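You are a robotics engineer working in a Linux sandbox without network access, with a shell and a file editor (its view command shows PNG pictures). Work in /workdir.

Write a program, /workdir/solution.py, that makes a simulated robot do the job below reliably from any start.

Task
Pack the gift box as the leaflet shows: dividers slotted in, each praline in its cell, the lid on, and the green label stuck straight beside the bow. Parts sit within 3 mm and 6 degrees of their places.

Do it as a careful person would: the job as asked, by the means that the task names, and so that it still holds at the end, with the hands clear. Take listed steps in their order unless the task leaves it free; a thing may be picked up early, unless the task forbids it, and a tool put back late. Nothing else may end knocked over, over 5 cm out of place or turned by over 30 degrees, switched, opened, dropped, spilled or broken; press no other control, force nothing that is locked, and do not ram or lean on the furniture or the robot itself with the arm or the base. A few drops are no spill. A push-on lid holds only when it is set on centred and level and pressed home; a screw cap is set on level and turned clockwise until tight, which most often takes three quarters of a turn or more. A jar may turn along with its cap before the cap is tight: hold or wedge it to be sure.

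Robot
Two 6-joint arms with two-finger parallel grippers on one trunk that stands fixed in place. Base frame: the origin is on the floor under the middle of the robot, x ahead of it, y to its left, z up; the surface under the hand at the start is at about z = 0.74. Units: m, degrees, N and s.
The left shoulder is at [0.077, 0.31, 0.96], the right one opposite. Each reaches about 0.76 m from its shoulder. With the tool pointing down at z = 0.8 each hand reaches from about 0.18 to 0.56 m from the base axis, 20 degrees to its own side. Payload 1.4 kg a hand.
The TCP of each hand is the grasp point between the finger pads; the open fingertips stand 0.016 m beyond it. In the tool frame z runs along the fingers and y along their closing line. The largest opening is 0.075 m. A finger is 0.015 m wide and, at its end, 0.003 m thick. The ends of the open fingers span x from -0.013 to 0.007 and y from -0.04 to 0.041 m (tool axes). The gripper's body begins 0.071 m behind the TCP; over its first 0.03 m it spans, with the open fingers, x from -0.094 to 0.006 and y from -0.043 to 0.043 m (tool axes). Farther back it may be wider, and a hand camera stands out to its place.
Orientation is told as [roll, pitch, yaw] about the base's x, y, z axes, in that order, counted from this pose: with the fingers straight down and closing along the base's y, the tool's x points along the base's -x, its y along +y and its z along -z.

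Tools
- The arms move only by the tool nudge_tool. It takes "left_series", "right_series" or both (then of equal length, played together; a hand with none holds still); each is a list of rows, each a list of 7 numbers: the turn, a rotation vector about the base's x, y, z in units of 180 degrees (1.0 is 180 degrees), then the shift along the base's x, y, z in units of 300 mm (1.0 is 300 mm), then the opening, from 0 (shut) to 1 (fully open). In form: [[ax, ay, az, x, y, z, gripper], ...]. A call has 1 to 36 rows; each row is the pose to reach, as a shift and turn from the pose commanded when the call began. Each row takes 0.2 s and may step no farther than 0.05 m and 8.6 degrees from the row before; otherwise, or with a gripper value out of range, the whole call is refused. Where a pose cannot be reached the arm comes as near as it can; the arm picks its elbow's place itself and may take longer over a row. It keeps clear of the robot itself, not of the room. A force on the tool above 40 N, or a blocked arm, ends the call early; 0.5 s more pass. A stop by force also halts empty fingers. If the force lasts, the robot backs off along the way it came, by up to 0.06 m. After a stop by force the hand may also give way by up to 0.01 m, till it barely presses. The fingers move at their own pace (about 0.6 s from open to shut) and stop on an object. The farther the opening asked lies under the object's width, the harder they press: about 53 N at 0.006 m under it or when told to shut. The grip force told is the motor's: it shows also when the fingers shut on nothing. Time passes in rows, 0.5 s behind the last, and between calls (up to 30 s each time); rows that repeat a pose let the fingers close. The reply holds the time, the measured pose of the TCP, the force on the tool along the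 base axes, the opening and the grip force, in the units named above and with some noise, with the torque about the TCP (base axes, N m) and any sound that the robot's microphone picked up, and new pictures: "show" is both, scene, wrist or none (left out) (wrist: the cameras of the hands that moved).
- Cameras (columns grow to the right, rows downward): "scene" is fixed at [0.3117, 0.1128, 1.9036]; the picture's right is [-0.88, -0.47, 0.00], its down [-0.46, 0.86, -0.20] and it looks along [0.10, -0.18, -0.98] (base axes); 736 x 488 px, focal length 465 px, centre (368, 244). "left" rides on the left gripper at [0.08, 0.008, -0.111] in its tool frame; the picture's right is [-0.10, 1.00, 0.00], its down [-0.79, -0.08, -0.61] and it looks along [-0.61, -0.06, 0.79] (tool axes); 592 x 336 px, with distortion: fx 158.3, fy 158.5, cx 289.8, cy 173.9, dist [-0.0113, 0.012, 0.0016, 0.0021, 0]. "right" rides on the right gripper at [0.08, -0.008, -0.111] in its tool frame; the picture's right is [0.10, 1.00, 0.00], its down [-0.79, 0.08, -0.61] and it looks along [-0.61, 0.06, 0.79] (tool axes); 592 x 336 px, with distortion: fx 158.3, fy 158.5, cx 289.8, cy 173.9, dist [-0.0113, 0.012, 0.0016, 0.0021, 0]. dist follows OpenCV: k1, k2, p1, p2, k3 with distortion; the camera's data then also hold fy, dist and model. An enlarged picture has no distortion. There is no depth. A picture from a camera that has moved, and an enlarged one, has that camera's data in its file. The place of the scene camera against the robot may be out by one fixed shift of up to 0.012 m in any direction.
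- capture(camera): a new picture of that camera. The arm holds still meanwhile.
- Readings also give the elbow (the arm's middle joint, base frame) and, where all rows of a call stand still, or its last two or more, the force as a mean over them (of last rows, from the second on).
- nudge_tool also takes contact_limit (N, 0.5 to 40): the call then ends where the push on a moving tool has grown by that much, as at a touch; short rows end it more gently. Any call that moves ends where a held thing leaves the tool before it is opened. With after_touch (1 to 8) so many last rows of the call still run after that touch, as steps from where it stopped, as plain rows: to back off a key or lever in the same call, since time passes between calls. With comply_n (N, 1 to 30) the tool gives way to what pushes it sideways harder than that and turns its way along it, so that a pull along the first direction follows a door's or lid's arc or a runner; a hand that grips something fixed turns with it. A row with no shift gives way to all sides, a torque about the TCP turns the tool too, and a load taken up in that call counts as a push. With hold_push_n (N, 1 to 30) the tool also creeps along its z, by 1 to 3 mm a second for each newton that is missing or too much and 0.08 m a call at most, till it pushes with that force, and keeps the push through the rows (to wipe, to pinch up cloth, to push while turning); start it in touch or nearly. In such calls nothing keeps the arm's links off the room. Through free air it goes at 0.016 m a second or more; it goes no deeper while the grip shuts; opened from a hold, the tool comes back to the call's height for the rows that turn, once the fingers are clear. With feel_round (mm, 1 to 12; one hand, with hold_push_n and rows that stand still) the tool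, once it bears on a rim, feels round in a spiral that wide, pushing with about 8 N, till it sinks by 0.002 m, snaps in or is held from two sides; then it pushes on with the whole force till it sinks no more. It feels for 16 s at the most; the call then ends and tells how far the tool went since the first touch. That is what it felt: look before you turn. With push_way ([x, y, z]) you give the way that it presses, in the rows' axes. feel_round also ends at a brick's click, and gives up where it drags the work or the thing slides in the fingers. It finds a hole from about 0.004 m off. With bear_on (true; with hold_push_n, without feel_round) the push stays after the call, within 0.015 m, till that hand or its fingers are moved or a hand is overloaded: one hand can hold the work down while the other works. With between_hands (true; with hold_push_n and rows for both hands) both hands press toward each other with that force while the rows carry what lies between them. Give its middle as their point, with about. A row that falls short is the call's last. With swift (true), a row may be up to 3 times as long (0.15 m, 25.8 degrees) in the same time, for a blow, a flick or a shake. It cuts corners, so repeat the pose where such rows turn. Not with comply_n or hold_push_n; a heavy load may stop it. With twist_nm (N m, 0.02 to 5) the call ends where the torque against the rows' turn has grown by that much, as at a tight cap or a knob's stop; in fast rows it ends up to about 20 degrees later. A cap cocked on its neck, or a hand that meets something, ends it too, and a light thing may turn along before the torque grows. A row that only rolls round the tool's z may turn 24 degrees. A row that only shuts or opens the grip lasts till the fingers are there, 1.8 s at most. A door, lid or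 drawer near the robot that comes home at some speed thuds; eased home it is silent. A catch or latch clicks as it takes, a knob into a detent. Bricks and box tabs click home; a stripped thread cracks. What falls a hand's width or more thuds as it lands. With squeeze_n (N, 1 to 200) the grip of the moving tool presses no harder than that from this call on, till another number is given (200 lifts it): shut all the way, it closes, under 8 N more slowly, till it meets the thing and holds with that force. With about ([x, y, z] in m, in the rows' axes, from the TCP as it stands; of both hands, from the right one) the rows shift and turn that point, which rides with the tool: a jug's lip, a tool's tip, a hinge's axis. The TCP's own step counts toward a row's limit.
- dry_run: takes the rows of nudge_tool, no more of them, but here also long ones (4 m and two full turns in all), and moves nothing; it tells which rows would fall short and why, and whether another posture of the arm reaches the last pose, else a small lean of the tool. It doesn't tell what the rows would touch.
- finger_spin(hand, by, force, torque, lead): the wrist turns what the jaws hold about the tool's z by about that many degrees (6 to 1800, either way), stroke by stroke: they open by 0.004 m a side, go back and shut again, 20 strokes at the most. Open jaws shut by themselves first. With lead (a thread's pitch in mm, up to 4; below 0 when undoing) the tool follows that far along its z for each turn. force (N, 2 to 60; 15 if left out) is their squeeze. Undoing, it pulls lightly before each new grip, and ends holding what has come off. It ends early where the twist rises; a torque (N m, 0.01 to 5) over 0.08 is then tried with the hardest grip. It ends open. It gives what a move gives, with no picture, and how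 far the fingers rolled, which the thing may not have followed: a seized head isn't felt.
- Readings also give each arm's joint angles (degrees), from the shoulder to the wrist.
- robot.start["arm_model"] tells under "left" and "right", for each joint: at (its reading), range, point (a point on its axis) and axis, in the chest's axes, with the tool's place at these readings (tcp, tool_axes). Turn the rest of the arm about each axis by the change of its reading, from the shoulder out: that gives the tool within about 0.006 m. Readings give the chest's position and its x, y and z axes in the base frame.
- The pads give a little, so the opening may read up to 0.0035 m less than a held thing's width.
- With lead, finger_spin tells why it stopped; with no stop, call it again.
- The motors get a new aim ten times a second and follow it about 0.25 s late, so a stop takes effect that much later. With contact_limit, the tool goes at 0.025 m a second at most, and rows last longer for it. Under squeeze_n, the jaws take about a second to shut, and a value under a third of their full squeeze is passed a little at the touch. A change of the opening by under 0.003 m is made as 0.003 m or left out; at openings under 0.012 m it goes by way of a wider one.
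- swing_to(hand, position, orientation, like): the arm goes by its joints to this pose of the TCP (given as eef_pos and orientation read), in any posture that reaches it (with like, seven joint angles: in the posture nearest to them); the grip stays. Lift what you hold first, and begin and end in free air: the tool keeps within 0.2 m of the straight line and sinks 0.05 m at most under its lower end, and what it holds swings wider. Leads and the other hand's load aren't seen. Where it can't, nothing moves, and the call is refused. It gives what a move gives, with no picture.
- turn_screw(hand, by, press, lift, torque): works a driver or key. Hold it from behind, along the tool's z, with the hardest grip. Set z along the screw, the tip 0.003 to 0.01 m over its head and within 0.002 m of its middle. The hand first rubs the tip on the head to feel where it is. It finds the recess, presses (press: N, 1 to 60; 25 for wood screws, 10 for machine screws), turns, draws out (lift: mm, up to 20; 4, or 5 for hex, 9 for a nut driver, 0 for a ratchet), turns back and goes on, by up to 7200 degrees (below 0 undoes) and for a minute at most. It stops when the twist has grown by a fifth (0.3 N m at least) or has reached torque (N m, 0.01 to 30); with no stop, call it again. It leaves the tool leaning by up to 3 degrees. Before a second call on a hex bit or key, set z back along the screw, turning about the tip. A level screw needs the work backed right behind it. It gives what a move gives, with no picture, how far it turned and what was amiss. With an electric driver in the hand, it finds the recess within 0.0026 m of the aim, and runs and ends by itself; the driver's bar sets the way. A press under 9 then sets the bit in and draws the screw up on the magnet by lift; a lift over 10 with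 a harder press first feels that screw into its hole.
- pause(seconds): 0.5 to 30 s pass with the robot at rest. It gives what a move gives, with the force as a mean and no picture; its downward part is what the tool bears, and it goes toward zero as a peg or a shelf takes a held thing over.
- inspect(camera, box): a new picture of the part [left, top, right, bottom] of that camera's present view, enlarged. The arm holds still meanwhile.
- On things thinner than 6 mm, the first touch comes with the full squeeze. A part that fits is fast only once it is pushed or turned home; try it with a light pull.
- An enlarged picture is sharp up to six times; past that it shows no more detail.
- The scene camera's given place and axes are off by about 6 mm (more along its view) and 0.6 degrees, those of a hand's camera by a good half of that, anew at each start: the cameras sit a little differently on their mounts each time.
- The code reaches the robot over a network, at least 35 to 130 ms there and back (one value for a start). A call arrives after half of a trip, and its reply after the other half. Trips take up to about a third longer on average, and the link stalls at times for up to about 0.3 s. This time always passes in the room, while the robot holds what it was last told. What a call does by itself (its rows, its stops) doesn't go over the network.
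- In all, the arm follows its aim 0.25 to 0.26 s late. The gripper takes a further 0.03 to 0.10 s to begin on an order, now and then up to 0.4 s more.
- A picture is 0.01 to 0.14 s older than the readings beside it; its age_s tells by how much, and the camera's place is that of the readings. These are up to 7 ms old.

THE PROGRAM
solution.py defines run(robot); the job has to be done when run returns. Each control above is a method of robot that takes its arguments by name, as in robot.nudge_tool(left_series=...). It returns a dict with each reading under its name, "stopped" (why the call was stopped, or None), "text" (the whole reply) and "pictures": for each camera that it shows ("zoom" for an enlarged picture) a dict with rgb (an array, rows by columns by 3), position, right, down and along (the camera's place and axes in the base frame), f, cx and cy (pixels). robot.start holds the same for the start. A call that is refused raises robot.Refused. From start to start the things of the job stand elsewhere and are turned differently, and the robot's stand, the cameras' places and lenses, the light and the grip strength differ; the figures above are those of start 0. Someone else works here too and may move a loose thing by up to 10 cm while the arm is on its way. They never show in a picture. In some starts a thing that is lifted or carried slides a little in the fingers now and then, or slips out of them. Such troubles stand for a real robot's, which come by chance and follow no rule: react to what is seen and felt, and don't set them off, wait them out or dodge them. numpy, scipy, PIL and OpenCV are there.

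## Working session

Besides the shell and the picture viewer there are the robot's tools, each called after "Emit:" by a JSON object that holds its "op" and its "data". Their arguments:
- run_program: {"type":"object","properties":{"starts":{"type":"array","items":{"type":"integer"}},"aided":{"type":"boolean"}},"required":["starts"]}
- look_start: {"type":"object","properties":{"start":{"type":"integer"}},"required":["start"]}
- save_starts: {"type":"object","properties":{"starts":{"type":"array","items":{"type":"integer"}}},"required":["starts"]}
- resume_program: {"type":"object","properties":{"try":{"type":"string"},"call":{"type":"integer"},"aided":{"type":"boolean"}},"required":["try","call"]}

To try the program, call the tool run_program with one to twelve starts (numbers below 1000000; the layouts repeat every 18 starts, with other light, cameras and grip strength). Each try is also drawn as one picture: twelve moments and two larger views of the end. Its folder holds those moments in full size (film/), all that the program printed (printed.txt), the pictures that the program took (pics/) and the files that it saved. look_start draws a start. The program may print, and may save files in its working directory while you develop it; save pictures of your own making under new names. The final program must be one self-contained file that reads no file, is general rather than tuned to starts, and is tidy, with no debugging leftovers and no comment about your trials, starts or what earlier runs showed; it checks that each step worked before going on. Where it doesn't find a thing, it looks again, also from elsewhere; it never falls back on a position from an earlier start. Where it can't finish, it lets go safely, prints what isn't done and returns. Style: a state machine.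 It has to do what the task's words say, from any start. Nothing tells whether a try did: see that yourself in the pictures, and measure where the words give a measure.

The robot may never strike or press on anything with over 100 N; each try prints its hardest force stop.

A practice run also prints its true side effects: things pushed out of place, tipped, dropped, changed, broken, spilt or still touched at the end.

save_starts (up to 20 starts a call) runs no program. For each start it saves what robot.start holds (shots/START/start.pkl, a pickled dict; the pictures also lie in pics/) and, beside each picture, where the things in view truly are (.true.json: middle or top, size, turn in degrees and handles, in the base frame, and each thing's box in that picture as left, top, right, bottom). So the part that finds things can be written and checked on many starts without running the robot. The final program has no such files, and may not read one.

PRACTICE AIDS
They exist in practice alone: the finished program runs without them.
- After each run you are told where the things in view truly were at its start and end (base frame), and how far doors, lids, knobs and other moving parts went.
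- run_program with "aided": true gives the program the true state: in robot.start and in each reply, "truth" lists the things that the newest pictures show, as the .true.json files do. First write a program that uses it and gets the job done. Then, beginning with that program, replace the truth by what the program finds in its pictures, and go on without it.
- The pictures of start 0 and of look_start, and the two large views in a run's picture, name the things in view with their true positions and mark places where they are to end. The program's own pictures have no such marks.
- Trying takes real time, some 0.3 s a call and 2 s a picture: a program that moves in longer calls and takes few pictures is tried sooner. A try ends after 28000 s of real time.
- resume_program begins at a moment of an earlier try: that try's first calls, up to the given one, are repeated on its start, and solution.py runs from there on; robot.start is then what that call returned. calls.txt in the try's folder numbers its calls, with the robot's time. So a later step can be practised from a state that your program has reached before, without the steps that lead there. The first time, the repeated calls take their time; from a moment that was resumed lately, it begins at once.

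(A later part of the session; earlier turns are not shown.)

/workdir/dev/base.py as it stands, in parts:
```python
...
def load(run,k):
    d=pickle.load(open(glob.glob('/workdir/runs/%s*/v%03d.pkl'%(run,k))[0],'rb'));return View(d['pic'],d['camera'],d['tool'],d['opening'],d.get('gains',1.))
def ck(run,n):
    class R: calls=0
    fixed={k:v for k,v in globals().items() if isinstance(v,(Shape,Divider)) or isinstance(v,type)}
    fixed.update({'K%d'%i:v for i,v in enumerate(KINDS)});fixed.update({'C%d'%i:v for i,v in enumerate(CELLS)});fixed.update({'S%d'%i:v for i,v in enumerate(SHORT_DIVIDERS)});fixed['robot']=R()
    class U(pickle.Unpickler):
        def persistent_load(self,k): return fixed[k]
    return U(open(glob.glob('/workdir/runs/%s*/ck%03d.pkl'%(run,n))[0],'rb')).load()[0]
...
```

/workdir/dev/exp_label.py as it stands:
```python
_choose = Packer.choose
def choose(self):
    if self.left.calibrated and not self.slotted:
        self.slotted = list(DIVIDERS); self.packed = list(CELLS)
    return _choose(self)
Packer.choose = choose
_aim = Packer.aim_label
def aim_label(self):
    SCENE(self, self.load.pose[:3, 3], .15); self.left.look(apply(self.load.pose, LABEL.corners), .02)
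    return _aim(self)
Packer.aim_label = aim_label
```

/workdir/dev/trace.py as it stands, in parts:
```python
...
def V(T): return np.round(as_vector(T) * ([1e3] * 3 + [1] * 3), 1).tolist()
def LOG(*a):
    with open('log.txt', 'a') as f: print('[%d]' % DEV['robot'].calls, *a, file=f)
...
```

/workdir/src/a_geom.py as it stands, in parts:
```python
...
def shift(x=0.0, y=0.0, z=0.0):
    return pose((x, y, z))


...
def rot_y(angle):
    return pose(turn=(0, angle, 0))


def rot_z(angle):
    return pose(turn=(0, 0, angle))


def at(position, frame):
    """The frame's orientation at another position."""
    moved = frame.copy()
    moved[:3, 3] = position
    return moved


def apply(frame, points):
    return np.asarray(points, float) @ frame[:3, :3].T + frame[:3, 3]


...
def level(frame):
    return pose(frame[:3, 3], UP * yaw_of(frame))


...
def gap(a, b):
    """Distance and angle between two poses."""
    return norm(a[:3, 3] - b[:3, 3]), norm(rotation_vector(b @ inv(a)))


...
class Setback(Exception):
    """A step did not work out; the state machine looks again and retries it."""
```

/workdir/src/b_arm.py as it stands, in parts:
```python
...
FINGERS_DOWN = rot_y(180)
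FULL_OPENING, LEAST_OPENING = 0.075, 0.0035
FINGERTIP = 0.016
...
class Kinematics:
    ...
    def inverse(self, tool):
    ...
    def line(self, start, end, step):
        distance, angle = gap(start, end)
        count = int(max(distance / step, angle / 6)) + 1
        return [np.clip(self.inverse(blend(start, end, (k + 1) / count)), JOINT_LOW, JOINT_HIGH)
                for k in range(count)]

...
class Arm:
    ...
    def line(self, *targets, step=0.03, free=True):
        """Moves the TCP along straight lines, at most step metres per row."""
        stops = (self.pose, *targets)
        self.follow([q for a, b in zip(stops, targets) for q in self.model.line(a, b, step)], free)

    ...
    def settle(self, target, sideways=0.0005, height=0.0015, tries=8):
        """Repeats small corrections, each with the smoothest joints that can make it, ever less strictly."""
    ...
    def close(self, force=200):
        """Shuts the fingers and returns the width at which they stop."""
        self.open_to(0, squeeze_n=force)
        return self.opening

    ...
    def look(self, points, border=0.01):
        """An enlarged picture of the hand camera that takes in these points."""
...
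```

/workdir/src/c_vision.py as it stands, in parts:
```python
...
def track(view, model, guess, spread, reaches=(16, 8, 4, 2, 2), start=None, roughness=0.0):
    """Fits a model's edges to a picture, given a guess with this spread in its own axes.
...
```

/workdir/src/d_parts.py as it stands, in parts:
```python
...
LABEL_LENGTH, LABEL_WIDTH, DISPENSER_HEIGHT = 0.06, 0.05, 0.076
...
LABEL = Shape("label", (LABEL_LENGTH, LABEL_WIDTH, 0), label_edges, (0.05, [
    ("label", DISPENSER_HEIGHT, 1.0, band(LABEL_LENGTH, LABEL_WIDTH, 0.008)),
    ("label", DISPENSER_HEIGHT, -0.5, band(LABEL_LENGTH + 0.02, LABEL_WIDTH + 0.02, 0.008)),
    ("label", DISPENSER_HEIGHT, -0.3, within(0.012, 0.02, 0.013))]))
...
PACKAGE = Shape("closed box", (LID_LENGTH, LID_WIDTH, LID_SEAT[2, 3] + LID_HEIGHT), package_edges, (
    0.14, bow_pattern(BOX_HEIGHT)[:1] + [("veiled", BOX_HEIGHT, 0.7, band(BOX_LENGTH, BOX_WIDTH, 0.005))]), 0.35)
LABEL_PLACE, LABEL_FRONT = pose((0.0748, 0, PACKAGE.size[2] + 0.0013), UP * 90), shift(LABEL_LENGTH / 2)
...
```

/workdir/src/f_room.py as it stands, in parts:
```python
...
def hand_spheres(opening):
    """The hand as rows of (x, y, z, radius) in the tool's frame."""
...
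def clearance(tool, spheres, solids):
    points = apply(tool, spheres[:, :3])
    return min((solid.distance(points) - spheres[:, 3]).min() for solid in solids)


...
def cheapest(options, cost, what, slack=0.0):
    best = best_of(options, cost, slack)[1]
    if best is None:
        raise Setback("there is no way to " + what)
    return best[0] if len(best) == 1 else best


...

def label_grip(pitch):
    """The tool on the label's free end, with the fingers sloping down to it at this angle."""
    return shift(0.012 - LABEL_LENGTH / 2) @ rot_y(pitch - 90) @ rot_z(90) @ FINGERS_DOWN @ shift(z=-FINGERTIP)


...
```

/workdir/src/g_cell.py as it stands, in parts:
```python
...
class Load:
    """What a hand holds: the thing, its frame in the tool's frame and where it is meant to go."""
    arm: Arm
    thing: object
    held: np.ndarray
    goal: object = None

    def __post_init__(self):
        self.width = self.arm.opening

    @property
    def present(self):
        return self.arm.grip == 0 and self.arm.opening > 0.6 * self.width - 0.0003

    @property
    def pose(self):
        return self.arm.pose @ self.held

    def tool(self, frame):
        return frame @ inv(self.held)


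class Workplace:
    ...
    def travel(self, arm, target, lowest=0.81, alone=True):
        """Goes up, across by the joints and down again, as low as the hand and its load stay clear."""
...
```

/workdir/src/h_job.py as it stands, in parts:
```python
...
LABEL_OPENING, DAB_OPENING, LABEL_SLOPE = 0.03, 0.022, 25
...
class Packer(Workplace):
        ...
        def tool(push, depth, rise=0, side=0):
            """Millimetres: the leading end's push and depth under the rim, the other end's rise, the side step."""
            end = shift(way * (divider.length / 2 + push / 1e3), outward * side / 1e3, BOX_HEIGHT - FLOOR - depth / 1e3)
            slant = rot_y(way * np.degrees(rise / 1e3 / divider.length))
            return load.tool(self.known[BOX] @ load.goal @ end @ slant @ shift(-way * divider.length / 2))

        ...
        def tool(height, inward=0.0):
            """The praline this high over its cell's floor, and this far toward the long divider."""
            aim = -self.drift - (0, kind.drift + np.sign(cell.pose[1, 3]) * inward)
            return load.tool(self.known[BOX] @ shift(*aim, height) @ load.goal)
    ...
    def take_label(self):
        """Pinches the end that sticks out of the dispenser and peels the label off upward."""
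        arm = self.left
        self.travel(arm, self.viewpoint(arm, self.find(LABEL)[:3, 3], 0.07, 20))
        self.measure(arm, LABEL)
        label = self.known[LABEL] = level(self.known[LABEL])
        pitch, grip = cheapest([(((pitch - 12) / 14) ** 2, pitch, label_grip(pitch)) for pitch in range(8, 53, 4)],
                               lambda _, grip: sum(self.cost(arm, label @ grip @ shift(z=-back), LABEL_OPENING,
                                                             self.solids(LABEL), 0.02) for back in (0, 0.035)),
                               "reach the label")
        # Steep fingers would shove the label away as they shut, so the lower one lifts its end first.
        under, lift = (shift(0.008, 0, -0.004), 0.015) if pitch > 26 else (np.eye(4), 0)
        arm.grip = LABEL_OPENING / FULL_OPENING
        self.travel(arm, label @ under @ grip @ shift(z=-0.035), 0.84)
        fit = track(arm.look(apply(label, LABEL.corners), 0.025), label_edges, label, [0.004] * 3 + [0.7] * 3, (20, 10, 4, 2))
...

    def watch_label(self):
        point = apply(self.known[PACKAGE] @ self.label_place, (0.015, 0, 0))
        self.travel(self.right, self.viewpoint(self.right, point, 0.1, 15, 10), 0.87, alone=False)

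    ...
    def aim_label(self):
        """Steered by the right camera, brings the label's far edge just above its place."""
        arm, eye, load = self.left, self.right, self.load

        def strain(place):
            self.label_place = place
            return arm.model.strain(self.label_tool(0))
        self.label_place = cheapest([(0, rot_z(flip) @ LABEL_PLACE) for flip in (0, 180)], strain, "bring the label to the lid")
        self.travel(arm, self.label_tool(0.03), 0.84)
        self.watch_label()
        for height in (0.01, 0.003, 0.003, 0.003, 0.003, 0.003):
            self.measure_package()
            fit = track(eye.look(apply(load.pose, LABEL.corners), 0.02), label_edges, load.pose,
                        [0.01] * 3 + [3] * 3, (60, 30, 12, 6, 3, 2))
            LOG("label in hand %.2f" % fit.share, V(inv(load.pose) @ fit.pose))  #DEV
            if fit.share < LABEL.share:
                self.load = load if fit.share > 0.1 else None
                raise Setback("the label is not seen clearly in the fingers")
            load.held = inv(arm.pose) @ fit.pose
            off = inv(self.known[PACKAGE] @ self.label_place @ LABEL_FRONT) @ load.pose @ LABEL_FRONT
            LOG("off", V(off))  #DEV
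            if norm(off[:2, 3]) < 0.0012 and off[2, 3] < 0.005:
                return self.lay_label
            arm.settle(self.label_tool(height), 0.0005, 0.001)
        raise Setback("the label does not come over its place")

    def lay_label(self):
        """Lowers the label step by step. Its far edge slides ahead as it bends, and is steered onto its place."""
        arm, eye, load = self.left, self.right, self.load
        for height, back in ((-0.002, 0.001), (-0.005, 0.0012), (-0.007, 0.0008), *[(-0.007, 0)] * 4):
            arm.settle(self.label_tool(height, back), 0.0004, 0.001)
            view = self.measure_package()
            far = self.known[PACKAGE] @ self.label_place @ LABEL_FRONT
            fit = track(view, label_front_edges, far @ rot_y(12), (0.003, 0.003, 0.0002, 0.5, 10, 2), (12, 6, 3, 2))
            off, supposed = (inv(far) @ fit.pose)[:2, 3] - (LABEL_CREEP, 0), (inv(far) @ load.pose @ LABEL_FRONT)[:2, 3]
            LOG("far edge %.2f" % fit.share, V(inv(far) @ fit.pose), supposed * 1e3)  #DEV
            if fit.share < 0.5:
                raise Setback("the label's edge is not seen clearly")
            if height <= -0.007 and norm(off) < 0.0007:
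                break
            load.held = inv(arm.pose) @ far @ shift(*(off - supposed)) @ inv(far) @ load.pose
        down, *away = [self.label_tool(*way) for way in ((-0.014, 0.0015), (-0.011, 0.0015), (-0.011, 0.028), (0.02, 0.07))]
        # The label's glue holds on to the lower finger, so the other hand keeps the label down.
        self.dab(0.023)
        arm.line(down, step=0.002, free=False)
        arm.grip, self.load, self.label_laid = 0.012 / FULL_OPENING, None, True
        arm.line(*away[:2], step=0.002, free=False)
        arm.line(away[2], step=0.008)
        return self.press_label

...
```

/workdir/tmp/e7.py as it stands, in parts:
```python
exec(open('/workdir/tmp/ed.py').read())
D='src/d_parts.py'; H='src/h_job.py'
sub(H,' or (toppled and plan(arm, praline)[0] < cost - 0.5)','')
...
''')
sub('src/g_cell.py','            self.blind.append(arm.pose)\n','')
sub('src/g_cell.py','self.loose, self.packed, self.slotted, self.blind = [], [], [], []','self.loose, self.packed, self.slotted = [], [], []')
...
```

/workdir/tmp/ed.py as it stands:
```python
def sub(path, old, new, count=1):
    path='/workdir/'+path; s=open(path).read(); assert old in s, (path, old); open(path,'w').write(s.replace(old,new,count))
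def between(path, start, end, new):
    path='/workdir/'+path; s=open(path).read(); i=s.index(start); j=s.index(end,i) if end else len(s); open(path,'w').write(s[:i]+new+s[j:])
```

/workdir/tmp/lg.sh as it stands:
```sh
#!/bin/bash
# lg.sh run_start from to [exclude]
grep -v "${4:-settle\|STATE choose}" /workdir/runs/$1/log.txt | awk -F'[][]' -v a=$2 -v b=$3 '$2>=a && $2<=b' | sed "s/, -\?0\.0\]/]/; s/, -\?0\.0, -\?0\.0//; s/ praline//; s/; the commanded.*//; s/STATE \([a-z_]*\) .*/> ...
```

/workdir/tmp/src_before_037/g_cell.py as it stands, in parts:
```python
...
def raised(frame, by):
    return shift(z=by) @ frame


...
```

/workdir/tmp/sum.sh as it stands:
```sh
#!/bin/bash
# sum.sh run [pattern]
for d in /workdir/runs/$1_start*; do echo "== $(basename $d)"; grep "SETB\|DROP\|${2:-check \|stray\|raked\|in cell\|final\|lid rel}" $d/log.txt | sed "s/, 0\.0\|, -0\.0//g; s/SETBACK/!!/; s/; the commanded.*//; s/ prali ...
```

```bash
cd /workdir; cat > tmp/t25.py <<'E'
exec(open('/workdir/dev/base.py').read())
def lg(pitch,psi,roll=90): return shift(0.012 - LABEL_LENGTH / 2) @ rot_z(psi) @ rot_y(pitch - 90) @ rot_z(roll) @ FINGERS_DOWN @ shift(z=-FINGERTIP)
d='039_start111'; job=ck(d,683); job=job[0] if isinstance(job,tuple) else job
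label=level(job.known[LABEL]); arm=job.left
solids=job.solids(LABEL)
for psi in range(0,-46,-5):
    out=[]
    for p in range(24,45,4):
        g=label@lg(p,psi); s=arm.model.strain(g); s2=arm.model.strain(g@shift(z=-.025))
        out.append('%4.1f/%3.0f'%(max(s,s2),1e3*min(clearance(g@shift(z=-b),hand_spheres(.03),solids) for b in (0,.025))))
    o=[]
    for flip in (0,180):
      for h,back in ((.03,0),(0,0),(-.011,.028),(.02,.07)):
        far=job.known[PACKAGE]@rot_z(flip)@LABEL_PLACE@LABEL_FRONT
        t=far@shift(-back,0,h)@rot_y(25)@inv(LABEL_FRONT)@lg(0,psi)
        if np.isfinite(arm.model.strain(t)): o.append('%d:%.1f/%.0f'%(flip,arm.model.strain(t),1e3*clearance(t,hand_spheres(.0),job.solids(LABEL,PACKAGE))))
        if h==0 and flip==0: q=arm.model.inverse(t)
    print('%3d'%psi,' '.join(out),'|',' '.join(o),q.round())
print(arm.model.inverse(label@lg(32,-15)).round(), arm.model.inverse(label@lg(32,-15)@shift(z=-.025)).round())
E
python tmp/t25.py; W=200 tmp/lg.sh 040_start147 94 135 "settle" | head -40
```

```text
  0  inf/-15  inf/ -2  inf/ 11  inf/ 22  0.9/ 34  0.7/ 46 | 0:0.0/83 0:0.0/53 0:0.0/42 0:0.0/73 [37. 60. 80. 26. 26. 14.]
 -5  inf/-13  inf/ -0  inf/ 13  0.9/ 25  0.7/ 37  0.6/ 49 | 0:0.0/82 0:0.0/52 0:0.0/42 0:0.0/73 [37. 67. 67. 44. 25.  5.]
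-10  inf/-10  0.9/  3  0.8/ 16  0.7/ 28  0.6/ 41  0.5/ 53 | 0:0.1/79 0:0.1/49 0:0.2/38 [38. 75. 50. 64. 25. -5.]
-15  0.7/ -6  0.7/  7  0.6/ 20  0.5/ 32  0.4/ 43  0.3/ 53 |  [ 38.  94.  14.  92.  26. -14.]
-20  0.5/ -3  0.5/  8  0.4/ 19  0.4/ 30  0.3/ 41  0.2/ 50 |  [ 39.  94.  14. 101.  27. -22.]
-25  0.4/ -4  0.3/  7  0.3/ 18  0.2/ 29  0.2/ 38  0.1/ 47 |  [ 39.  95.  14. 108.  29. -29.]
-30  0.2/ -4  0.2/  7  0.2/ 18  0.1/ 27  0.1/ 36  0.1/ 45 |  [ 40.  96.  14. 115.  31. -36.]
-35  0.1/ -4  0.1/  7  0.1/ 18  0.1/ 27  0.0/ 35  0.0/ 44 |  [ 41.  97.  14. 120.  34. -41.]
-40  0.0/ -3  0.0/  8  0.0/ 18  0.0/ 27  0.0/ 35  0.0/ 43 |  [ 42.  98.  14. 125.  36. -45.]
-45  0.0/ -1  0.0/  9  0.0/ 19  0.0/ 27  0.0/ 35  0.0/ 43 |  [ 43.  99.  14. 129.  39. -49.]
[-35.  21. 164. -50.  49.  57.] [-40.  13. 166. -41.  45.  52.]
[94] label 0.96 [-0.9, -3.0, 1.9, 0.3, 0.8, 0.1] [-29.5, -0.0, 11.1, -100.2, 100.2, -42.5]
[98] >aim_label
[104] measure closed box 0.73 [363.4, -161.3, 740.0, 0.7, -0.4, 150.2]
[104] ribbon 0.98 [0.2, 0.1, 0.0]
[105] label in hand 0.00 [-0.0, 0.0, 0.0]
[105] SETBACK the label is not seen clearly in the fingers
[105] >recover
[112] >choose
[112] >take_label
[115] recognise label 0.87 0.99 [381.7, 316.7, 816.9, -0.2, 1.2, -22.6]
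[117] measure label 0.98 [381.3, 315.9, 816.3, 0.3, 0.7, -22.6]
[119] label 0.94 [-1.0, -3.1, 2.0, -0.0, 0.5, 0.1] [-31.6, -0.0, 8.5, -92.1, 92.1, -51.1]
[126] >aim_label
[131] measure closed box 0.67 [363.5, -162.0, 740.2, 0.6, -0.4, 150.0]
[131] ribbon 0.99 [0.2, 0.2, 0.0]
[132] label in hand 0.90 [2.5, 5.3, -0.1, -0.1, 1.8, -0.3]
[132] off [2.6, 3.2, 25.2, -0.1, 27.0, -0.5]
```

```bash
cd /workdir; cat > tmp/e1.py <<'E'
exec(open('tmp/ed.py').read())
sub('src/f_room.py','''def label_grip(pitch):
    """The tool on the label's free end, with the fingers sloping down to it at this angle."""
    return shift(0.012 - LABEL_LENGTH / 2) @ rot_y(pitch - 90) @ rot_z(90) @ FINGERS_DOWN @ shift(z=-FINGERTIP)
''','''def label_grip(pitch, yaw):
    """The tool on the label's free end, with the fingers sloping down to it and turned aside by these angles."""
    lean = rot_z(yaw) @ rot_y(pitch - 90) @ rot_z(90) @ FINGERS_DOWN @ shift(z=-FINGERTIP)
    return shift(0.012 - LABEL_LENGTH / 2) @ lean
''')
between('src/h_job.py','''        pitch, grip = cheapest([(((pitch - 12) / 14) ** 2''','''    def watch_label(self):''','''        solids = self.solids(LABEL)

        def cost(pitch, yaw, place):
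            taking = [label @ label_grip(pitch, yaw) @ shift(z=-back) for back in (0, 0.027)]
            laying = [self.label_frame(place, 0, back) @ label_grip(0, yaw) for back in (0, 0.03)]
            return sum(self.cost(arm, tool, LABEL_OPENING, solids, 0.02) for tool in taking) + sum(map(arm.model.strain, laying))
        # Steep fingers shove the label away as they shut.
        pitch, yaw, self.label_place = cheapest(
            [(((pitch - 12) / 14) ** 2 + (yaw / 15) ** 2, pitch, yaw, rot_z(flip) @ LABEL_PLACE)
             for pitch, yaw, flip in product(range(8, 49, 2), range(-10, 11, 5), (0, 180))], cost, "reach the label")
        grip, arm.grip = label_grip(pitch, yaw), LABEL_OPENING / FULL_OPENING
        self.travel(arm, label @ grip @ shift(z=-0.027), 0.84)
        fit = track(arm.look(apply(label, LABEL.corners), 0.025), label_edges, label, [0.004] * 3 + [0.7] * 3, (20, 10, 4, 2))
        LOG("label %.2f" % fit.share, V(inv(label) @ fit.pose), pitch, yaw)  #DEV
        if fit.share < 0.3:
            raise Setback("the label is not where it was")
        target = at(fit.pose[:3, 3], label) @ grip
        arm.line(target @ shift(z=-0.018), target, step=0.005)
        arm.settle(target, 0.001, 0.001, 6)
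        if gap(arm.pose, target)[0] > 0.003:
            raise Setback("the fingers do not get to the label")
        # The label is too thin to be felt: it counts as held until a camera tells otherwise.
        self.load = Load(arm, LABEL, inv(label_grip(0, yaw)), width=0)
        arm.close()
        LOG("pinched", arm.opening, arm.readings["left_ft_force"])  #DEV
        arm.line(raised(arm.pose, 0.03), raised(arm.pose, 0.05), step=0.003, free=False)
        return self.aim_label

    def label_frame(self, place, height, back):
        """The label sloping down to its far edge, which is this high over its place and this far short of it."""
        far = self.known[PACKAGE] @ place @ LABEL_FRONT
        return far @ shift(-back, 0, height) @ rot_y(LABEL_SLOPE) @ inv(LABEL_FRONT)

    def label_tool(self, height, back=0.0):
        return self.load.tool(self.label_frame(self.label_place, height, back))

''')
sub('src/h_job.py','''        arm, eye, load = self.left, self.right, self.load

        def strain(place):
            self.label_place = place
            return arm.model.strain(self.label_tool(0))
        self.label_place = cheapest([(0, rot_z(flip) @ LABEL_PLACE) for flip in (0, 180)], strain, "bring the label to the lid")
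''','''        arm, eye, load = self.left, self.right, self.load
''')
sub('src/h_job.py','(0.02, 0.07))]','(0.02, 0.045))]')
sub('src/g_cell.py','''    goal: object = None

    def __post_init__(self):
        self.width = self.arm.opening
''','''    goal: object = None
    width: float = None

    def __post_init__(self):
        self.width = self.arm.opening if self.width is None else self.width
''')
E
python tmp/e1.py; cat tmp/ed.py; sed -n 722,768p src/h_job.py; ./build.sh dev/exp_label.py; grep -n "Load(" src/*.py
```

```text
def sub(path, old, new, count=1):
    path='/workdir/'+path; s=open(path).read(); assert old in s, (path, old); open(path,'w').write(s.replace(old,new,count))
def between(path, start, end, new):
    path='/workdir/'+path; s=open(path).read(); i=s.index(start); j=s.index(end,i) if end else len(s); open(path,'w').write(s[:i]+new+s[j:])
    def take_label(self):
        """Pinches the end that sticks out of the dispenser and peels the label off upward."""
        arm = self.left
        self.travel(arm, self.viewpoint(arm, self.find(LABEL)[:3, 3], 0.07, 20))
        self.measure(arm, LABEL)
        label = self.known[LABEL] = level(self.known[LABEL])
        solids = self.solids(LABEL)

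        def cost(pitch, yaw, place):
            taking = [label @ label_grip(pitch, yaw) @ shift(z=-back) for back in (0, 0.027)]
            laying = [self.label_frame(place, 0, back) @ label_grip(0, yaw) for back in (0, 0.03)]
            return sum(self.cost(arm, tool, LABEL_OPENING, solids, 0.02) for tool in taking) + sum(map(arm.model.strain, laying))
        # Steep fingers shove the label away as they shut.
        pitch, yaw, self.label_place = cheapest(
            [(((pitch - 12) / 14) ** 2 + (yaw / 15) ** 2, pitch, yaw, rot_z(flip) @ LABEL_PLACE)
             for pitch, yaw, flip in product(range(8, 49, 2), range(-10, 11, 5), (0, 180))], cost, "reach the label")
        grip, arm.grip = label_grip(pitch, yaw), LABEL_OPENING / FULL_OPENING
        self.travel(arm, label @ grip @ shift(z=-0.027), 0.84)
        fit = track(arm.look(apply(label, LABEL.corners), 0.025), label_edges, label, [0.004] * 3 + [0.7] * 3, (20, 10, 4, 2))
        LOG("label %.2f" % fit.share, V(inv(label) @ fit.pose), pitch, yaw)  #DEV
        if fit.share < 0.3:
            raise Setback("the label is not where it was")
        target = at(fit.pose[:3, 3], label) @ grip
        arm.line(target @ shift(z=-0.018), target, step=0.005)
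        arm.settle(target, 0.001, 0.001, 6)
        if gap(arm.pose, target)[0] > 0.003:
            raise Setback("the fingers do not get to the label")
        # The label is too thin to be felt: it counts as held until a camera tells otherwise.
        self.load = Load(arm, LABEL, inv(label_grip(0, yaw)), width=0)
        arm.close()
        LOG("pinched", arm.opening, arm.readings["left_ft_force"])  #DEV
        arm.line(raised(arm.pose, 0.03), raised(arm.pose, 0.05), step=0.003, free=False)
        return self.aim_label

    def label_frame(self, place, height, back):
        """The label sloping down to its far edge, which is this high over its place and this far short of it."""
        far = self.known[PACKAGE] @ place @ LABEL_FRONT
        return far @ shift(-back, 0, height) @ rot_y(LABEL_SLOPE) @ inv(LABEL_FRONT)

    def label_tool(self, height, back=0.0):
        return self.load.tool(self.label_frame(self.label_place, height, back))

    def watch_label(self):
        point = apply(self.known[PACKAGE] @ self.label_place, (0.015, 0, 0))
        self.travel(self.right, self.viewpoint(self.right, point, 0.1, 15, 10), 0.87, alone=False)

    def measure_package(self):
src/h_job.py:195:        self.load, self.box_place = Load(arm, BOX, inv(grip), goal), place
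src/h_job.py:239:        self.load = Load(arm, divider, inv(grip), place)
src/h_job.py:421:        self.load = Load(arm, praline, held @ praline.lean if place is None else held, place)
src/h_job.py:654:        self.load = Load(arm, Praline(kind, arm.pose @ inv(grip)), inv(grip) @ rot_z(turn))
src/h_job.py:670:        self.load = Load(arm, LID, inv(arm.pose) @ self.known[LID], seat)
src/h_job.py:750:        self.load = Load(arm, LABEL, inv(label_grip(0, yaw)), width=0)
```

Emit:
{"op": "run_program", "data": {"starts": [237,255,273,291,309,327,146,159]}}

```text
start 237: the program ran to its end; ended at 394 s after 168 calls; force stops 0; side effects: none; picture: runs/042_start237/film.png
truly, at the start (base frame, m): praline box middle [0.392, -0.178, 0.756], turned -106.0 degrees; long divider middle [0.469, -0.505, 0.752], turned -114.0 degrees; short divider middle [0.433, -0.38, 0.752], turned -24.0 degrees; short divider middle [0.413, -0.425, 0.752], turned -24.0 degrees; short divider middle [0.393, -0.471, 0.752], turned -24.0 degrees; short divider middle [0.373, -0.517, 0.752], turned -24.0 degrees; short divider middle [0.352, -0.563, 0.752], turned -24.0 degrees; dark dome praline middle [0.488, 0.115, 0.756], turned 54.0 degrees; dark dome praline middle [0.478, 0.056, 0.756], turned -87.0 degrees; white nut praline middle [0.602, 0.215, 0.754], turned -90.0 degrees; white nut praline middle [0.665, 0.145, 0.749], turned -52.0 degrees; square milk praline middle [0.488, 0.216, 0.755], turned -90.0 degrees; square milk praline middle [0.488, 0.159, 0.755], turned -90.0 degrees; pink fluted praline middle [0.545, 0.102, 0.756], turned -90.0 degrees; pink fluted praline middle [0.57, 0.031, 0.756], turned -173.0 degrees; green pistachio praline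 middle [0.64, 0.085, 0.753], turned 68.0 degrees
truly, at the end (base frame, m): praline box middle [0.366, -0.158, 0.756], turned 150.0 degrees; long divider middle [0.469, -0.505, 0.752], turned -114.0 degrees; short divider middle [0.433, -0.38, 0.752], turned -24.0 degrees; short divider middle [0.413, -0.425, 0.752], turned -24.0 degrees; short divider middle [0.393, -0.471, 0.752], turned -24.0 degrees; short divider middle [0.373, -0.517, 0.752], turned -24.0 degrees; short divider middle [0.352, -0.563, 0.752], turned -24.0 degrees; dark dome praline middle [0.488, 0.115, 0.756], turned 54.0 degrees; dark dome praline middle [0.478, 0.056, 0.756], turned -87.0 degrees; white nut praline middle [0.602, 0.215, 0.754], turned -90.0 degrees; white nut praline middle [0.665, 0.145, 0.749], turned -52.0 degrees; square milk praline middle [0.488, 0.216, 0.755], turned -90.0 degrees; square milk praline middle [0.488, 0.159, 0.755], turned -90.0 degrees; pink fluted praline middle [0.545, 0.102, 0.756], turned -90.0 degrees; pink fluted praline middle [0.57, 0.031, 0.756], turned -173.0 degrees; green pistachio praline middle [0.64, 0.085, 0.753], turned 68.0 degrees
The gift box is packed.

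start 255: the program ran to its end; ended at 497 s after 244 calls; force stops 0; side effects: gb label is still touched; picture: runs/042_start255/film.png
truly, at the start (base frame, m): praline box middle [0.392, -0.178, 0.756], turned -106.0 degrees; long divider middle [0.469, -0.505, 0.752], turned -114.0 degrees; short divider middle [0.433, -0.38, 0.752], turned -24.0 degrees; short divider middle [0.413, -0.425, 0.752], turned -24.0 degrees; short divider middle [0.393, -0.471, 0.752], turned -24.0 degrees; short divider middle [0.373, -0.517, 0.752], turned -24.0 degrees; short divider middle [0.352, -0.563, 0.752], turned -24.0 degrees; dark dome praline middle [0.488, 0.115, 0.756], turned 54.0 degrees; dark dome praline middle [0.478, 0.056, 0.756], turned -87.0 degrees; white nut praline middle [0.602, 0.215, 0.754], turned -90.0 degrees; white nut praline middle [0.665, 0.145, 0.749], turned -52.0 degrees; square milk praline middle [0.488, 0.216, 0.755], turned -90.0 degrees; square milk praline middle [0.488, 0.159, 0.755], turned -90.0 degrees; pink fluted praline middle [0.545, 0.102, 0.756], turned -90.0 degrees; pink fluted praline middle [0.57, 0.031, 0.756], turned -173.0 degrees; green pistachio praline middle [0.64, 0.085, 0.753], turned 68.0 degrees
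truly, at the end (base frame, m): praline box middle [0.393, -0.176, 0.756], turned 153.0 degrees; long divider middle [0.469, -0.505, 0.752], turned -114.0 degrees; short divider middle [0.433, -0.38, 0.752], turned -24.0 degrees; short divider middle [0.413, -0.425, 0.752], turned -24.0 degrees; short divider middle [0.393, -0.471, 0.752], turned -24.0 degrees; short divider middle [0.373, -0.517, 0.752], turned -24.0 degrees; short divider middle [0.352, -0.563, 0.752], turned -24.0 degrees; dark dome praline middle [0.488, 0.115, 0.756], turned 54.0 degrees; dark dome praline middle [0.478, 0.056, 0.756], turned -87.0 degrees; white nut praline middle [0.602, 0.215, 0.754], turned -90.0 degrees; white nut praline middle [0.665, 0.145, 0.749], turned -52.0 degrees; square milk praline middle [0.488, 0.216, 0.755], turned -90.0 degrees; square milk praline middle [0.488, 0.159, 0.755], turned -90.0 degrees; pink fluted praline middle [0.545, 0.102, 0.756], turned -90.0 degrees; pink fluted praline middle [0.57, 0.031, 0.756], turned -173.0 degrees; green pistachio praline middle [0.64, 0.085, 0.753], turned 68.0 degrees
Giving up: the lid does not sit right
Not done: stick the label on

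start 273: the program ran to its end; ended at 392 s after 167 calls; force stops 0; side effects: none; picture: runs/042_start273/film.png
truly, at the start (base frame, m): praline box middle [0.392, -0.178, 0.756], turned -106.0 degrees; long divider middle [0.469, -0.505, 0.752], turned -114.0 degrees; short divider middle [0.433, -0.38, 0.752], turned -24.0 degrees; short divider middle [0.413, -0.425, 0.752], turned -24.0 degrees; short divider middle [0.393, -0.471, 0.752], turned -24.0 degrees; short divider middle [0.373, -0.517, 0.752], turned -24.0 degrees; short divider middle [0.352, -0.563, 0.752], turned -24.0 degrees; dark dome praline middle [0.488, 0.115, 0.756], turned 54.0 degrees; dark dome praline middle [0.478, 0.056, 0.756], turned -87.0 degrees; white nut praline middle [0.602, 0.215, 0.754], turned -90.0 degrees; white nut praline middle [0.665, 0.145, 0.749], turned -52.0 degrees; square milk praline middle [0.488, 0.216, 0.755], turned -90.0 degrees; square milk praline middle [0.488, 0.159, 0.755], turned -90.0 degrees; pink fluted praline middle [0.545, 0.102, 0.756], turned -90.0 degrees; pink fluted praline middle [0.57, 0.031, 0.756], turned -173.0 degrees; green pistachio praline middle [0.64, 0.085, 0.753], turned 68.0 degrees
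truly, at the end (base frame, m): praline box middle [0.368, -0.154, 0.756], turned 150.0 degrees; long divider middle [0.469, -0.505, 0.752], turned -114.0 degrees; short divider middle [0.433, -0.38, 0.752], turned -24.0 degrees; short divider middle [0.413, -0.425, 0.752], turned -24.0 degrees; short divider middle [0.393, -0.471, 0.752], turned -24.0 degrees; short divider middle [0.373, -0.517, 0.752], turned -24.0 degrees; short divider middle [0.352, -0.563, 0.752], turned -24.0 degrees; dark dome praline middle [0.488, 0.115, 0.756], turned 54.0 degrees; dark dome praline middle [0.478, 0.056, 0.756], turned -87.0 degrees; white nut praline middle [0.602, 0.215, 0.754], turned -90.0 degrees; white nut praline middle [0.665, 0.145, 0.749], turned -52.0 degrees; square milk praline middle [0.488, 0.216, 0.755], turned -90.0 degrees; square milk praline middle [0.488, 0.159, 0.755], turned -90.0 degrees; pink fluted praline middle [0.545, 0.102, 0.756], turned -90.0 degrees; pink fluted praline middle [0.57, 0.031, 0.756], turned -173.0 degrees; green pistachio praline middle [0.64, 0.085, 0.753], turned 68.0 degrees
The gift box is packed.

start 291: the program ran to its end; ended at 369 s after 157 calls; force stops 0; side effects: none; picture: runs/042_start291/film.png
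truly, at the start (base frame, m): praline box middle [0.392, -0.178, 0.756], turned -106.0 degrees; long divider middle [0.469, -0.505, 0.752], turned -114.0 degrees; short divider middle [0.433, -0.38, 0.752], turned -24.0 degrees; short divider middle [0.413, -0.425, 0.752], turned -24.0 degrees; short divider middle [0.393, -0.471, 0.752], turned -24.0 degrees; short divider middle [0.373, -0.517, 0.752], turned -24.0 degrees; short divider middle [0.352, -0.563, 0.752], turned -24.0 degrees; dark dome praline middle [0.488, 0.115, 0.756], turned 54.0 degrees; dark dome praline middle [0.478, 0.056, 0.756], turned -87.0 degrees; white nut praline middle [0.602, 0.215, 0.754], turned -90.0 degrees; white nut praline middle [0.665, 0.145, 0.749], turned -52.0 degrees; square milk praline middle [0.488, 0.216, 0.755], turned -90.0 degrees; square milk praline middle [0.488, 0.159, 0.755], turned -90.0 degrees; pink fluted praline middle [0.545, 0.102, 0.756], turned -90.0 degrees; pink fluted praline middle [0.57, 0.031, 0.756], turned -173.0 degrees; green pistachio praline middle [0.64, 0.085, 0.753], turned 68.0 degrees
truly, at the end (base frame, m): praline box middle [0.366, -0.157, 0.756], turned 150.0 degrees; long divider middle [0.469, -0.505, 0.752], turned -114.0 degrees; short divider middle [0.433, -0.38, 0.752], turned -24.0 degrees; short divider middle [0.413, -0.425, 0.752], turned -24.0 degrees; short divider middle [0.393, -0.471, 0.752], turned -24.0 degrees; short divider middle [0.373, -0.517, 0.752], turned -24.0 degrees; short divider middle [0.352, -0.563, 0.752], turned -24.0 degrees; dark dome praline middle [0.488, 0.115, 0.756], turned 54.0 degrees; dark dome praline middle [0.478, 0.056, 0.756], turned -87.0 degrees; white nut praline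 middle [0.602, 0.215, 0.754], turned -90.0 degrees; white nut praline middle [0.665, 0.145, 0.749], turned -52.0 degrees; square milk praline middle [0.488, 0.216, 0.755], turned -90.0 degrees; square milk praline middle [0.488, 0.159, 0.755], turned -90.0 degrees; pink fluted praline middle [0.545, 0.102, 0.756], turned -90.0 degrees; pink fluted praline middle [0.57, 0.031, 0.756], turned -173.0 degrees; green pistachio praline middle [0.64, 0.085, 0.753], turned 68.0 degrees
The gift box is packed.

start 309: the program ran to its end; ended at 408 s after 188 calls; force stops 0; side effects: none; picture: runs/042_start309/film.png
truly, at the start (base frame, m): praline box middle [0.392, -0.178, 0.756], turned -106.0 degrees; long divider middle [0.469, -0.505, 0.752], turned -114.0 degrees; short divider middle [0.433, -0.38, 0.752], turned -24.0 degrees; short divider middle [0.413, -0.425, 0.752], turned -24.0 degrees; short divider middle [0.393, -0.471, 0.752], turned -24.0 degrees; short divider middle [0.373, -0.517, 0.752], turned -24.0 degrees; short divider middle [0.352, -0.563, 0.752], turned -24.0 degrees; dark dome praline middle [0.488, 0.115, 0.756], turned 54.0 degrees; dark dome praline middle [0.478, 0.056, 0.756], turned -87.0 degrees; white nut praline middle [0.602, 0.215, 0.754], turned -90.0 degrees; white nut praline middle [0.665, 0.145, 0.749], turned -52.0 degrees; square milk praline middle [0.488, 0.216, 0.755], turned -90.0 degrees; square milk praline middle [0.488, 0.159, 0.755], turned -90.0 degrees; pink fluted praline middle [0.545, 0.102, 0.756], turned -90.0 degrees; pink fluted praline middle [0.57, 0.031, 0.756], turned -173.0 degrees; green pistachio praline middle [0.64, 0.085, 0.753], turned 68.0 degrees
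truly, at the end (base frame, m): praline box middle [0.373, -0.157, 0.756], turned 150.0 degrees; long divider middle [0.469, -0.505, 0.752], turned -114.0 degrees; short divider middle [0.433, -0.38, 0.752], turned -24.0 degrees; short divider middle [0.413, -0.425, 0.752], turned -24.0 degrees; short divider middle [0.393, -0.471, 0.752], turned -24.0 degrees; short divider middle [0.373, -0.517, 0.752], turned -24.0 degrees; short divider middle [0.352, -0.563, 0.752], turned -24.0 degrees; dark dome praline middle [0.488, 0.115, 0.756], turned 54.0 degrees; dark dome praline middle [0.478, 0.056, 0.756], turned -87.0 degrees; white nut praline middle [0.602, 0.215, 0.754], turned -90.0 degrees; white nut praline middle [0.665, 0.145, 0.749], turned -52.0 degrees; square milk praline middle [0.488, 0.216, 0.755], turned -90.0 degrees; square milk praline middle [0.488, 0.159, 0.755], turned -90.0 degrees; pink fluted praline middle [0.545, 0.102, 0.756], turned -90.0 degrees; pink fluted praline middle [0.57, 0.031, 0.756], turned -173.0 degrees; green pistachio praline middle [0.64, 0.085, 0.753], turned 68.0 degrees
The gift box is packed.

start 327: the program ran to its end; ended at 389 s after 170 calls; force stops 0; side effects: none; picture: runs/042_start327/film.png
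truly, at the start (base frame, m): praline box middle [0.392, -0.178, 0.756], turned -106.0 degrees; long divider middle [0.469, -0.505, 0.752], turned -114.0 degrees; short divider middle [0.433, -0.38, 0.752], turned -24.0 degrees; short divider middle [0.413, -0.425, 0.752], turned -24.0 degrees; short divider middle [0.393, -0.471, 0.752], turned -24.0 degrees; short divider middle [0.373, -0.517, 0.752], turned -24.0 degrees; short divider middle [0.352, -0.563, 0.752], turned -24.0 degrees; dark dome praline middle [0.488, 0.115, 0.756], turned 54.0 degrees; dark dome praline middle [0.478, 0.056, 0.756], turned -87.0 degrees; white nut praline middle [0.602, 0.215, 0.754], turned -90.0 degrees; white nut praline middle [0.665, 0.145, 0.749], turned -52.0 degrees; square milk praline middle [0.488, 0.216, 0.755], turned -90.0 degrees; square milk praline middle [0.488, 0.159, 0.755], turned -90.0 degrees; pink fluted praline middle [0.545, 0.102, 0.756], turned -90.0 degrees; pink fluted praline middle [0.57, 0.031, 0.756], turned -173.0 degrees; green pistachio praline middle [0.64, 0.085, 0.753], turned 68.0 degrees
truly, at the end (base frame, m): praline box middle [0.365, -0.159, 0.756], turned 150.0 degrees; long divider middle [0.469, -0.505, 0.752], turned -114.0 degrees; short divider middle [0.433, -0.38, 0.752], turned -24.0 degrees; short divider middle [0.413, -0.425, 0.752], turned -24.0 degrees; short divider middle [0.393, -0.471, 0.752], turned -24.0 degrees; short divider middle [0.373, -0.517, 0.752], turned -24.0 degrees; short divider middle [0.352, -0.563, 0.752], turned -24.0 degrees; dark dome praline middle [0.488, 0.115, 0.756], turned 54.0 degrees; dark dome praline middle [0.478, 0.056, 0.756], turned -87.0 degrees; white nut praline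 middle [0.602, 0.215, 0.754], turned -90.0 degrees; white nut praline middle [0.665, 0.145, 0.749], turned -52.0 degrees; square milk praline middle [0.488, 0.216, 0.755], turned -90.0 degrees; square milk praline middle [0.488, 0.159, 0.755], turned -90.0 degrees; pink fluted praline middle [0.545, 0.102, 0.756], turned -90.0 degrees; pink fluted praline middle [0.57, 0.031, 0.756], turned -173.0 degrees; green pistachio praline middle [0.64, 0.085, 0.753], turned 68.0 degrees
The gift box is packed.

start 146: the program ran to its end; ended at 370 s after 157 calls; force stops 0; side effects: none; picture: runs/042_start146/film.png
truly, at the start (base frame, m): praline box middle [0.491, -0.157, 0.756], turned -99.0 degrees; long divider middle [0.539, -0.466, 0.752], turned -107.0 degrees; short divider middle [0.489, -0.346, 0.752], turned -17.0 degrees; short divider middle [0.474, -0.394, 0.752], turned -17.0 degrees; short divider middle [0.46, -0.441, 0.752], turned -17.0 degrees; short divider middle [0.445, -0.489, 0.752], turned -17.0 degrees; short divider middle [0.43, -0.537, 0.752], turned -17.0 degrees; dark dome praline middle [0.434, 0.109, 0.751], turned 94.0 degrees; dark dome praline middle [0.526, 0.072, 0.756], turned 143.0 degrees; white nut praline middle [0.721, 0.277, 0.749], turned 19.0 degrees; white nut praline middle [0.768, 0.198, 0.749], turned 100.0 degrees; square milk praline middle [0.635, 0.284, 0.75], turned 56.0 degrees; square milk praline middle [0.549, 0.162, 0.755], turned -99.0 degrees; pink fluted praline middle [0.577, 0.103, 0.756], turned -123.0 degrees; pink fluted praline middle [0.595, 0.044, 0.756], turned -90.0 degrees; green pistachio praline middle [0.652, 0.102, 0.755], turned -90.0 degrees
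truly, at the end (base frame, m): praline box middle [0.366, -0.155, 0.756], turned 149.0 degrees; long divider middle [0.539, -0.466, 0.752], turned -107.0 degrees; short divider middle [0.489, -0.346, 0.752], turned -17.0 degrees; short divider middle [0.474, -0.394, 0.752], turned -17.0 degrees; short divider middle [0.46, -0.441, 0.752], turned -17.0 degrees; short divider middle [0.445, -0.489, 0.752], turned -17.0 degrees; short divider middle [0.43, -0.537, 0.752], turned -17.0 degrees; dark dome praline middle [0.434, 0.109, 0.751], turned 94.0 degrees; dark dome praline middle [0.526, 0.072, 0.756], turned 143.0 degrees; white nut praline middle [0.721, 0.277, 0.749], turned 19.0 degrees; white nut praline middle [0.768, 0.198, 0.749], turned 100.0 degrees; square milk praline middle [0.635, 0.284, 0.75], turned 56.0 degrees; square milk praline middle [0.549, 0.162, 0.755], turned -99.0 degrees; pink fluted praline middle [0.577, 0.103, 0.756], turned -123.0 degrees; pink fluted praline middle [0.595, 0.044, 0.756], turned -90.0 degrees; green pistachio praline middle [0.652, 0.102, 0.755], turned -90.0 degrees
The gift box is packed.

start 159: the program ran to its end; ended at 397 s after 166 calls; force stops 0; side effects: none; picture: runs/042_start159/film.png
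truly, at the start (base frame, m): praline box middle [0.331, -0.112, 0.755], turned 100.0 degrees; long divider middle [0.587, -0.415, 0.752], turned -82.0 degrees; short divider middle [0.49, -0.328, 0.752], turned 8.0 degrees; short divider middle [0.497, -0.377, 0.752], turned 8.0 degrees; short divider middle [0.505, -0.427, 0.752], turned 8.0 degrees; short divider middle [0.512, -0.476, 0.752], turned 8.0 degrees; short divider middle [0.519, -0.526, 0.752], turned 8.0 degrees; dark dome praline middle [0.489, 0.139, 0.756], turned 20.0 degrees; dark dome praline middle [0.489, 0.065, 0.755], turned 77.0 degrees; white nut praline middle [0.676, 0.187, 0.749], turned -27.0 degrees; white nut praline middle [0.595, 0.183, 0.754], turned 159.0 degrees; square milk praline middle [0.469, 0.287, 0.755], turned 67.0 degrees; square milk praline middle [0.467, 0.196, 0.755], turned -33.0 degrees; pink fluted praline middle [0.545, 0.152, 0.756], turned -90.0 degrees; pink fluted praline middle [0.547, 0.057, 0.753], turned -83.0 degrees; green pistachio praline middle [0.675, 0.087, 0.75], turned 143.0 degrees
truly, at the end (base frame, m): praline box middle [0.369, -0.145, 0.756], turned -31.0 degrees; long divider middle [0.587, -0.415, 0.752], turned -82.0 degrees; short divider middle [0.49, -0.328, 0.752], turned 8.0 degrees; short divider middle [0.497, -0.377, 0.752], turned 8.0 degrees; short divider middle [0.505, -0.427, 0.752], turned 8.0 degrees; short divider middle [0.512, -0.476, 0.752], turned 8.0 degrees; short divider middle [0.519, -0.526, 0.752], turned 8.0 degrees; dark dome praline middle [0.489, 0.139, 0.756], turned 20.0 degrees; dark dome praline middle [0.489, 0.065, 0.755], turned 77.0 degrees; white nut praline middle [0.676, 0.187, 0.749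], turned -27.0 degrees; white nut praline middle [0.595, 0.183, 0.754], turned 159.0 degrees; square milk praline middle [0.469, 0.287, 0.755], turned 67.0 degrees; square milk praline middle [0.467, 0.196, 0.755], turned -33.0 degrees; pink fluted praline middle [0.545, 0.152, 0.756], turned -90.0 degrees; pink fluted praline middle [0.547, 0.057, 0.753], turned -83.0 degrees; green pistachio praline middle [0.675, 0.087, 0.75], turned 143.0 degrees
The gift box is packed.
```

```bash
cd /workdir; tmp/sum.sh 042 "final\|\] label 0\|pinched" | cut -c1-200; W=170 tmp/lg.sh 042_start255 100 170 "settle" | head -70
```

```text
== 042_start146
[100] label 0.93 [-1.7, -0.7, 1.4, 0.4, 1.2, 0.3] 26 -5
[102] pinched 0.0003 [-2.2, 0.1, 0.2]
[155] final 0.99 [-0.3, -0.3, 0.5, -0.3, -0.2, 1.1]
== 042_start159
[98] label 0.86 [-2.4, 1.5, 0.1, 0.8, 0.3, 0.1] 26 0
[102] pinched 0.0002 [-1.2, 0.9, -0.1]
[164] final 0.99 [-0.3, -0.5, -0.1, -0.2, 0.3]
== 042_start237
[98] label 0.94 [-2.1, -4.6, 2.1, 0.1, 0.6, 0.3] 34 -10
[103] pinched 0.0002 [0.1, -0.7, 1.6]
[166] final 0.99 [1.0, -0.8, 0.4, -0.2, -0.2, 1.0]
== 042_start255
[93] label 0.93 [-2.6, -2.3, 1.7, 0.2, 0.8] 32 -10
[97] pinched 0.0001 [-1.2, -0.7, 2.2]
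[136] !! the label's edge is not seen clearly
[148] !! the lid does not sit right
[160] !! the lid does not sit right
[172] !! the lid does not sit right
[184] !! the lid does not sit right
[196] !! the lid does not sit right
[208] !! the lid does not sit right
[220] !! the lid does not sit right
[232] !! the lid does not sit right
[244] !! the lid does not sit right
[244] !! there is no way to set the part down
[244] !! there is no way to set the part down
== 042_start273
[98] label 0.94 [-1.8, -2.6, 1.8, 0.5, 0.6, 0.1] 36 -5
[101] pinched 0.0004 [-0.7, 0.7, 0.8]
[165] final 0.99 [-0.7, -0.6, 0.2, -0.2, -0.2, 0.7]
== 042_start291
[98] label 0.89 [-3.7, -3.0, -0.9, 0.2, 0.8] 32 -10
[101] pinched 0.0003 [-0.6, 0.2, 0.9]
[155] final 0.99 [0.5, 0.3, 0.4, -0.2, -0.2, 0.8]
== 042_start309
[95] label 0.95 [-3.2, -0.7, 0.1, 0.2, 0.6] 34 -10
[99] pinched 0.0004 [-0.3, -0.9, 0.9]
[186] final 0.98 [-1.0, 0.4, 0.9, -0.3, -0.2, 1.5]
== 042_start327
[96] label 0.94 [-2.2, -4.0, 1.1, 0.2, 0.6, 0.2] 34 -10
[101] pinched 0.0003 [-0.8, 0.1, 0.7]
[168] final 0.98 [0.0, 0.1, 0.9, -0.3, -0.2, 0.9]
[104] measure closed box 0.62 [363.0, -161.7, 740.4, 0.6, -0.7, 150.1]
[104] ribbon 0.98 [-0.8, 0.1, 0.0]
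[105] label in hand 0.90 [5.3, 0.3, -0.3, -0.3, 1.6, -1.8]
[105] off [4.5, -1.9, 27.4, -0.4, 27.4, -1.8]
[109] measure closed box 0.61 [363.0, -161.7, 740.3, 0.7, -0.7, 150.2]
[109] ribbon 0.99 [-0.8, 0.1, -0.0]
[110] label in hand 0.90 [0.1, -0.7, -0.1, -0.3, 0.3, -0.2]
[110] off [-0.1, -1.2, 10.0, -0.3, 25.5, -0.2]
[118] measure closed box 0.61 [363.0, -161.6, 740.3, 0.6, -0.7, 150.2]
[118] ribbon 0.99 [-0.9, 0.1, -0.0]
[119] label in hand 0.91 [-0.6, 0.5, -0.3, -0.0, -0.2, 0.1]
[119] off [-0.2, 0.5, 3.9, 0.9, 24.8, 0.3]
[119] >lay_label
[124] measure closed box 0.61 [362.9, -161.6, 740.3, 0.6, -0.7, 150.2]
[124] ribbon 0.98 [-0.9, 0.1, -0.0]
[124] far edge 1.00 [0.0, 1.0, 0.1, 0.3, 25.4, 0.7] [-1.38  1.44]
[129] measure closed box 0.61 [362.8, -161.4, 740.5, 0.6, -0.7, 150.2]
[129] ribbon 0.98 [-0.9, 0.1, -0.0]
[129] far edge 1.00 [-0.2, 1.5, 0.1, 0.2, 16.2, 0.3] [-1.79  0.75]
[136] measure closed box 0.58 [367.1, -162.4, 740.6, 0.3, -0.2, 150.5]
[136] ribbon 0.83 [-1.9, -0.9, 0.1]
[136] far edge 0.46 [1.0, 0.0, -0.2, 0.0, 12.0, 0.2] [ 0.58 -5.58]
[136] SETBACK the label's edge is not seen clearly
[136] >recover
[142] >choose
[142] >aim_label
[148] measure closed box 0.56 [373.6, -159.5, 740.8, 0.7, -0.8, 151.1]
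[148] recognise closed box 0.77 0.33 [402.3, -175.4, 740.4, -0.1, -0.6, 150.8]
[148] ribbon 0.01 [-0.1, 0.0, -0.0]
[148] SETBACK the lid does not sit right
[148] >recover
[154] >choose
[154] >aim_label
[160] measure closed box 0.55 [375.6, -161.1, 740.1, 0.3, -0.7, 150.9]
[160] ribbon 0.00 [-0.0, 0.0, 0.0]
[160] SETBACK the lid does not sit right
[160] >recover
[166] >choose
[166] >aim_label
```

View /workdir/runs/042_start255/film.png

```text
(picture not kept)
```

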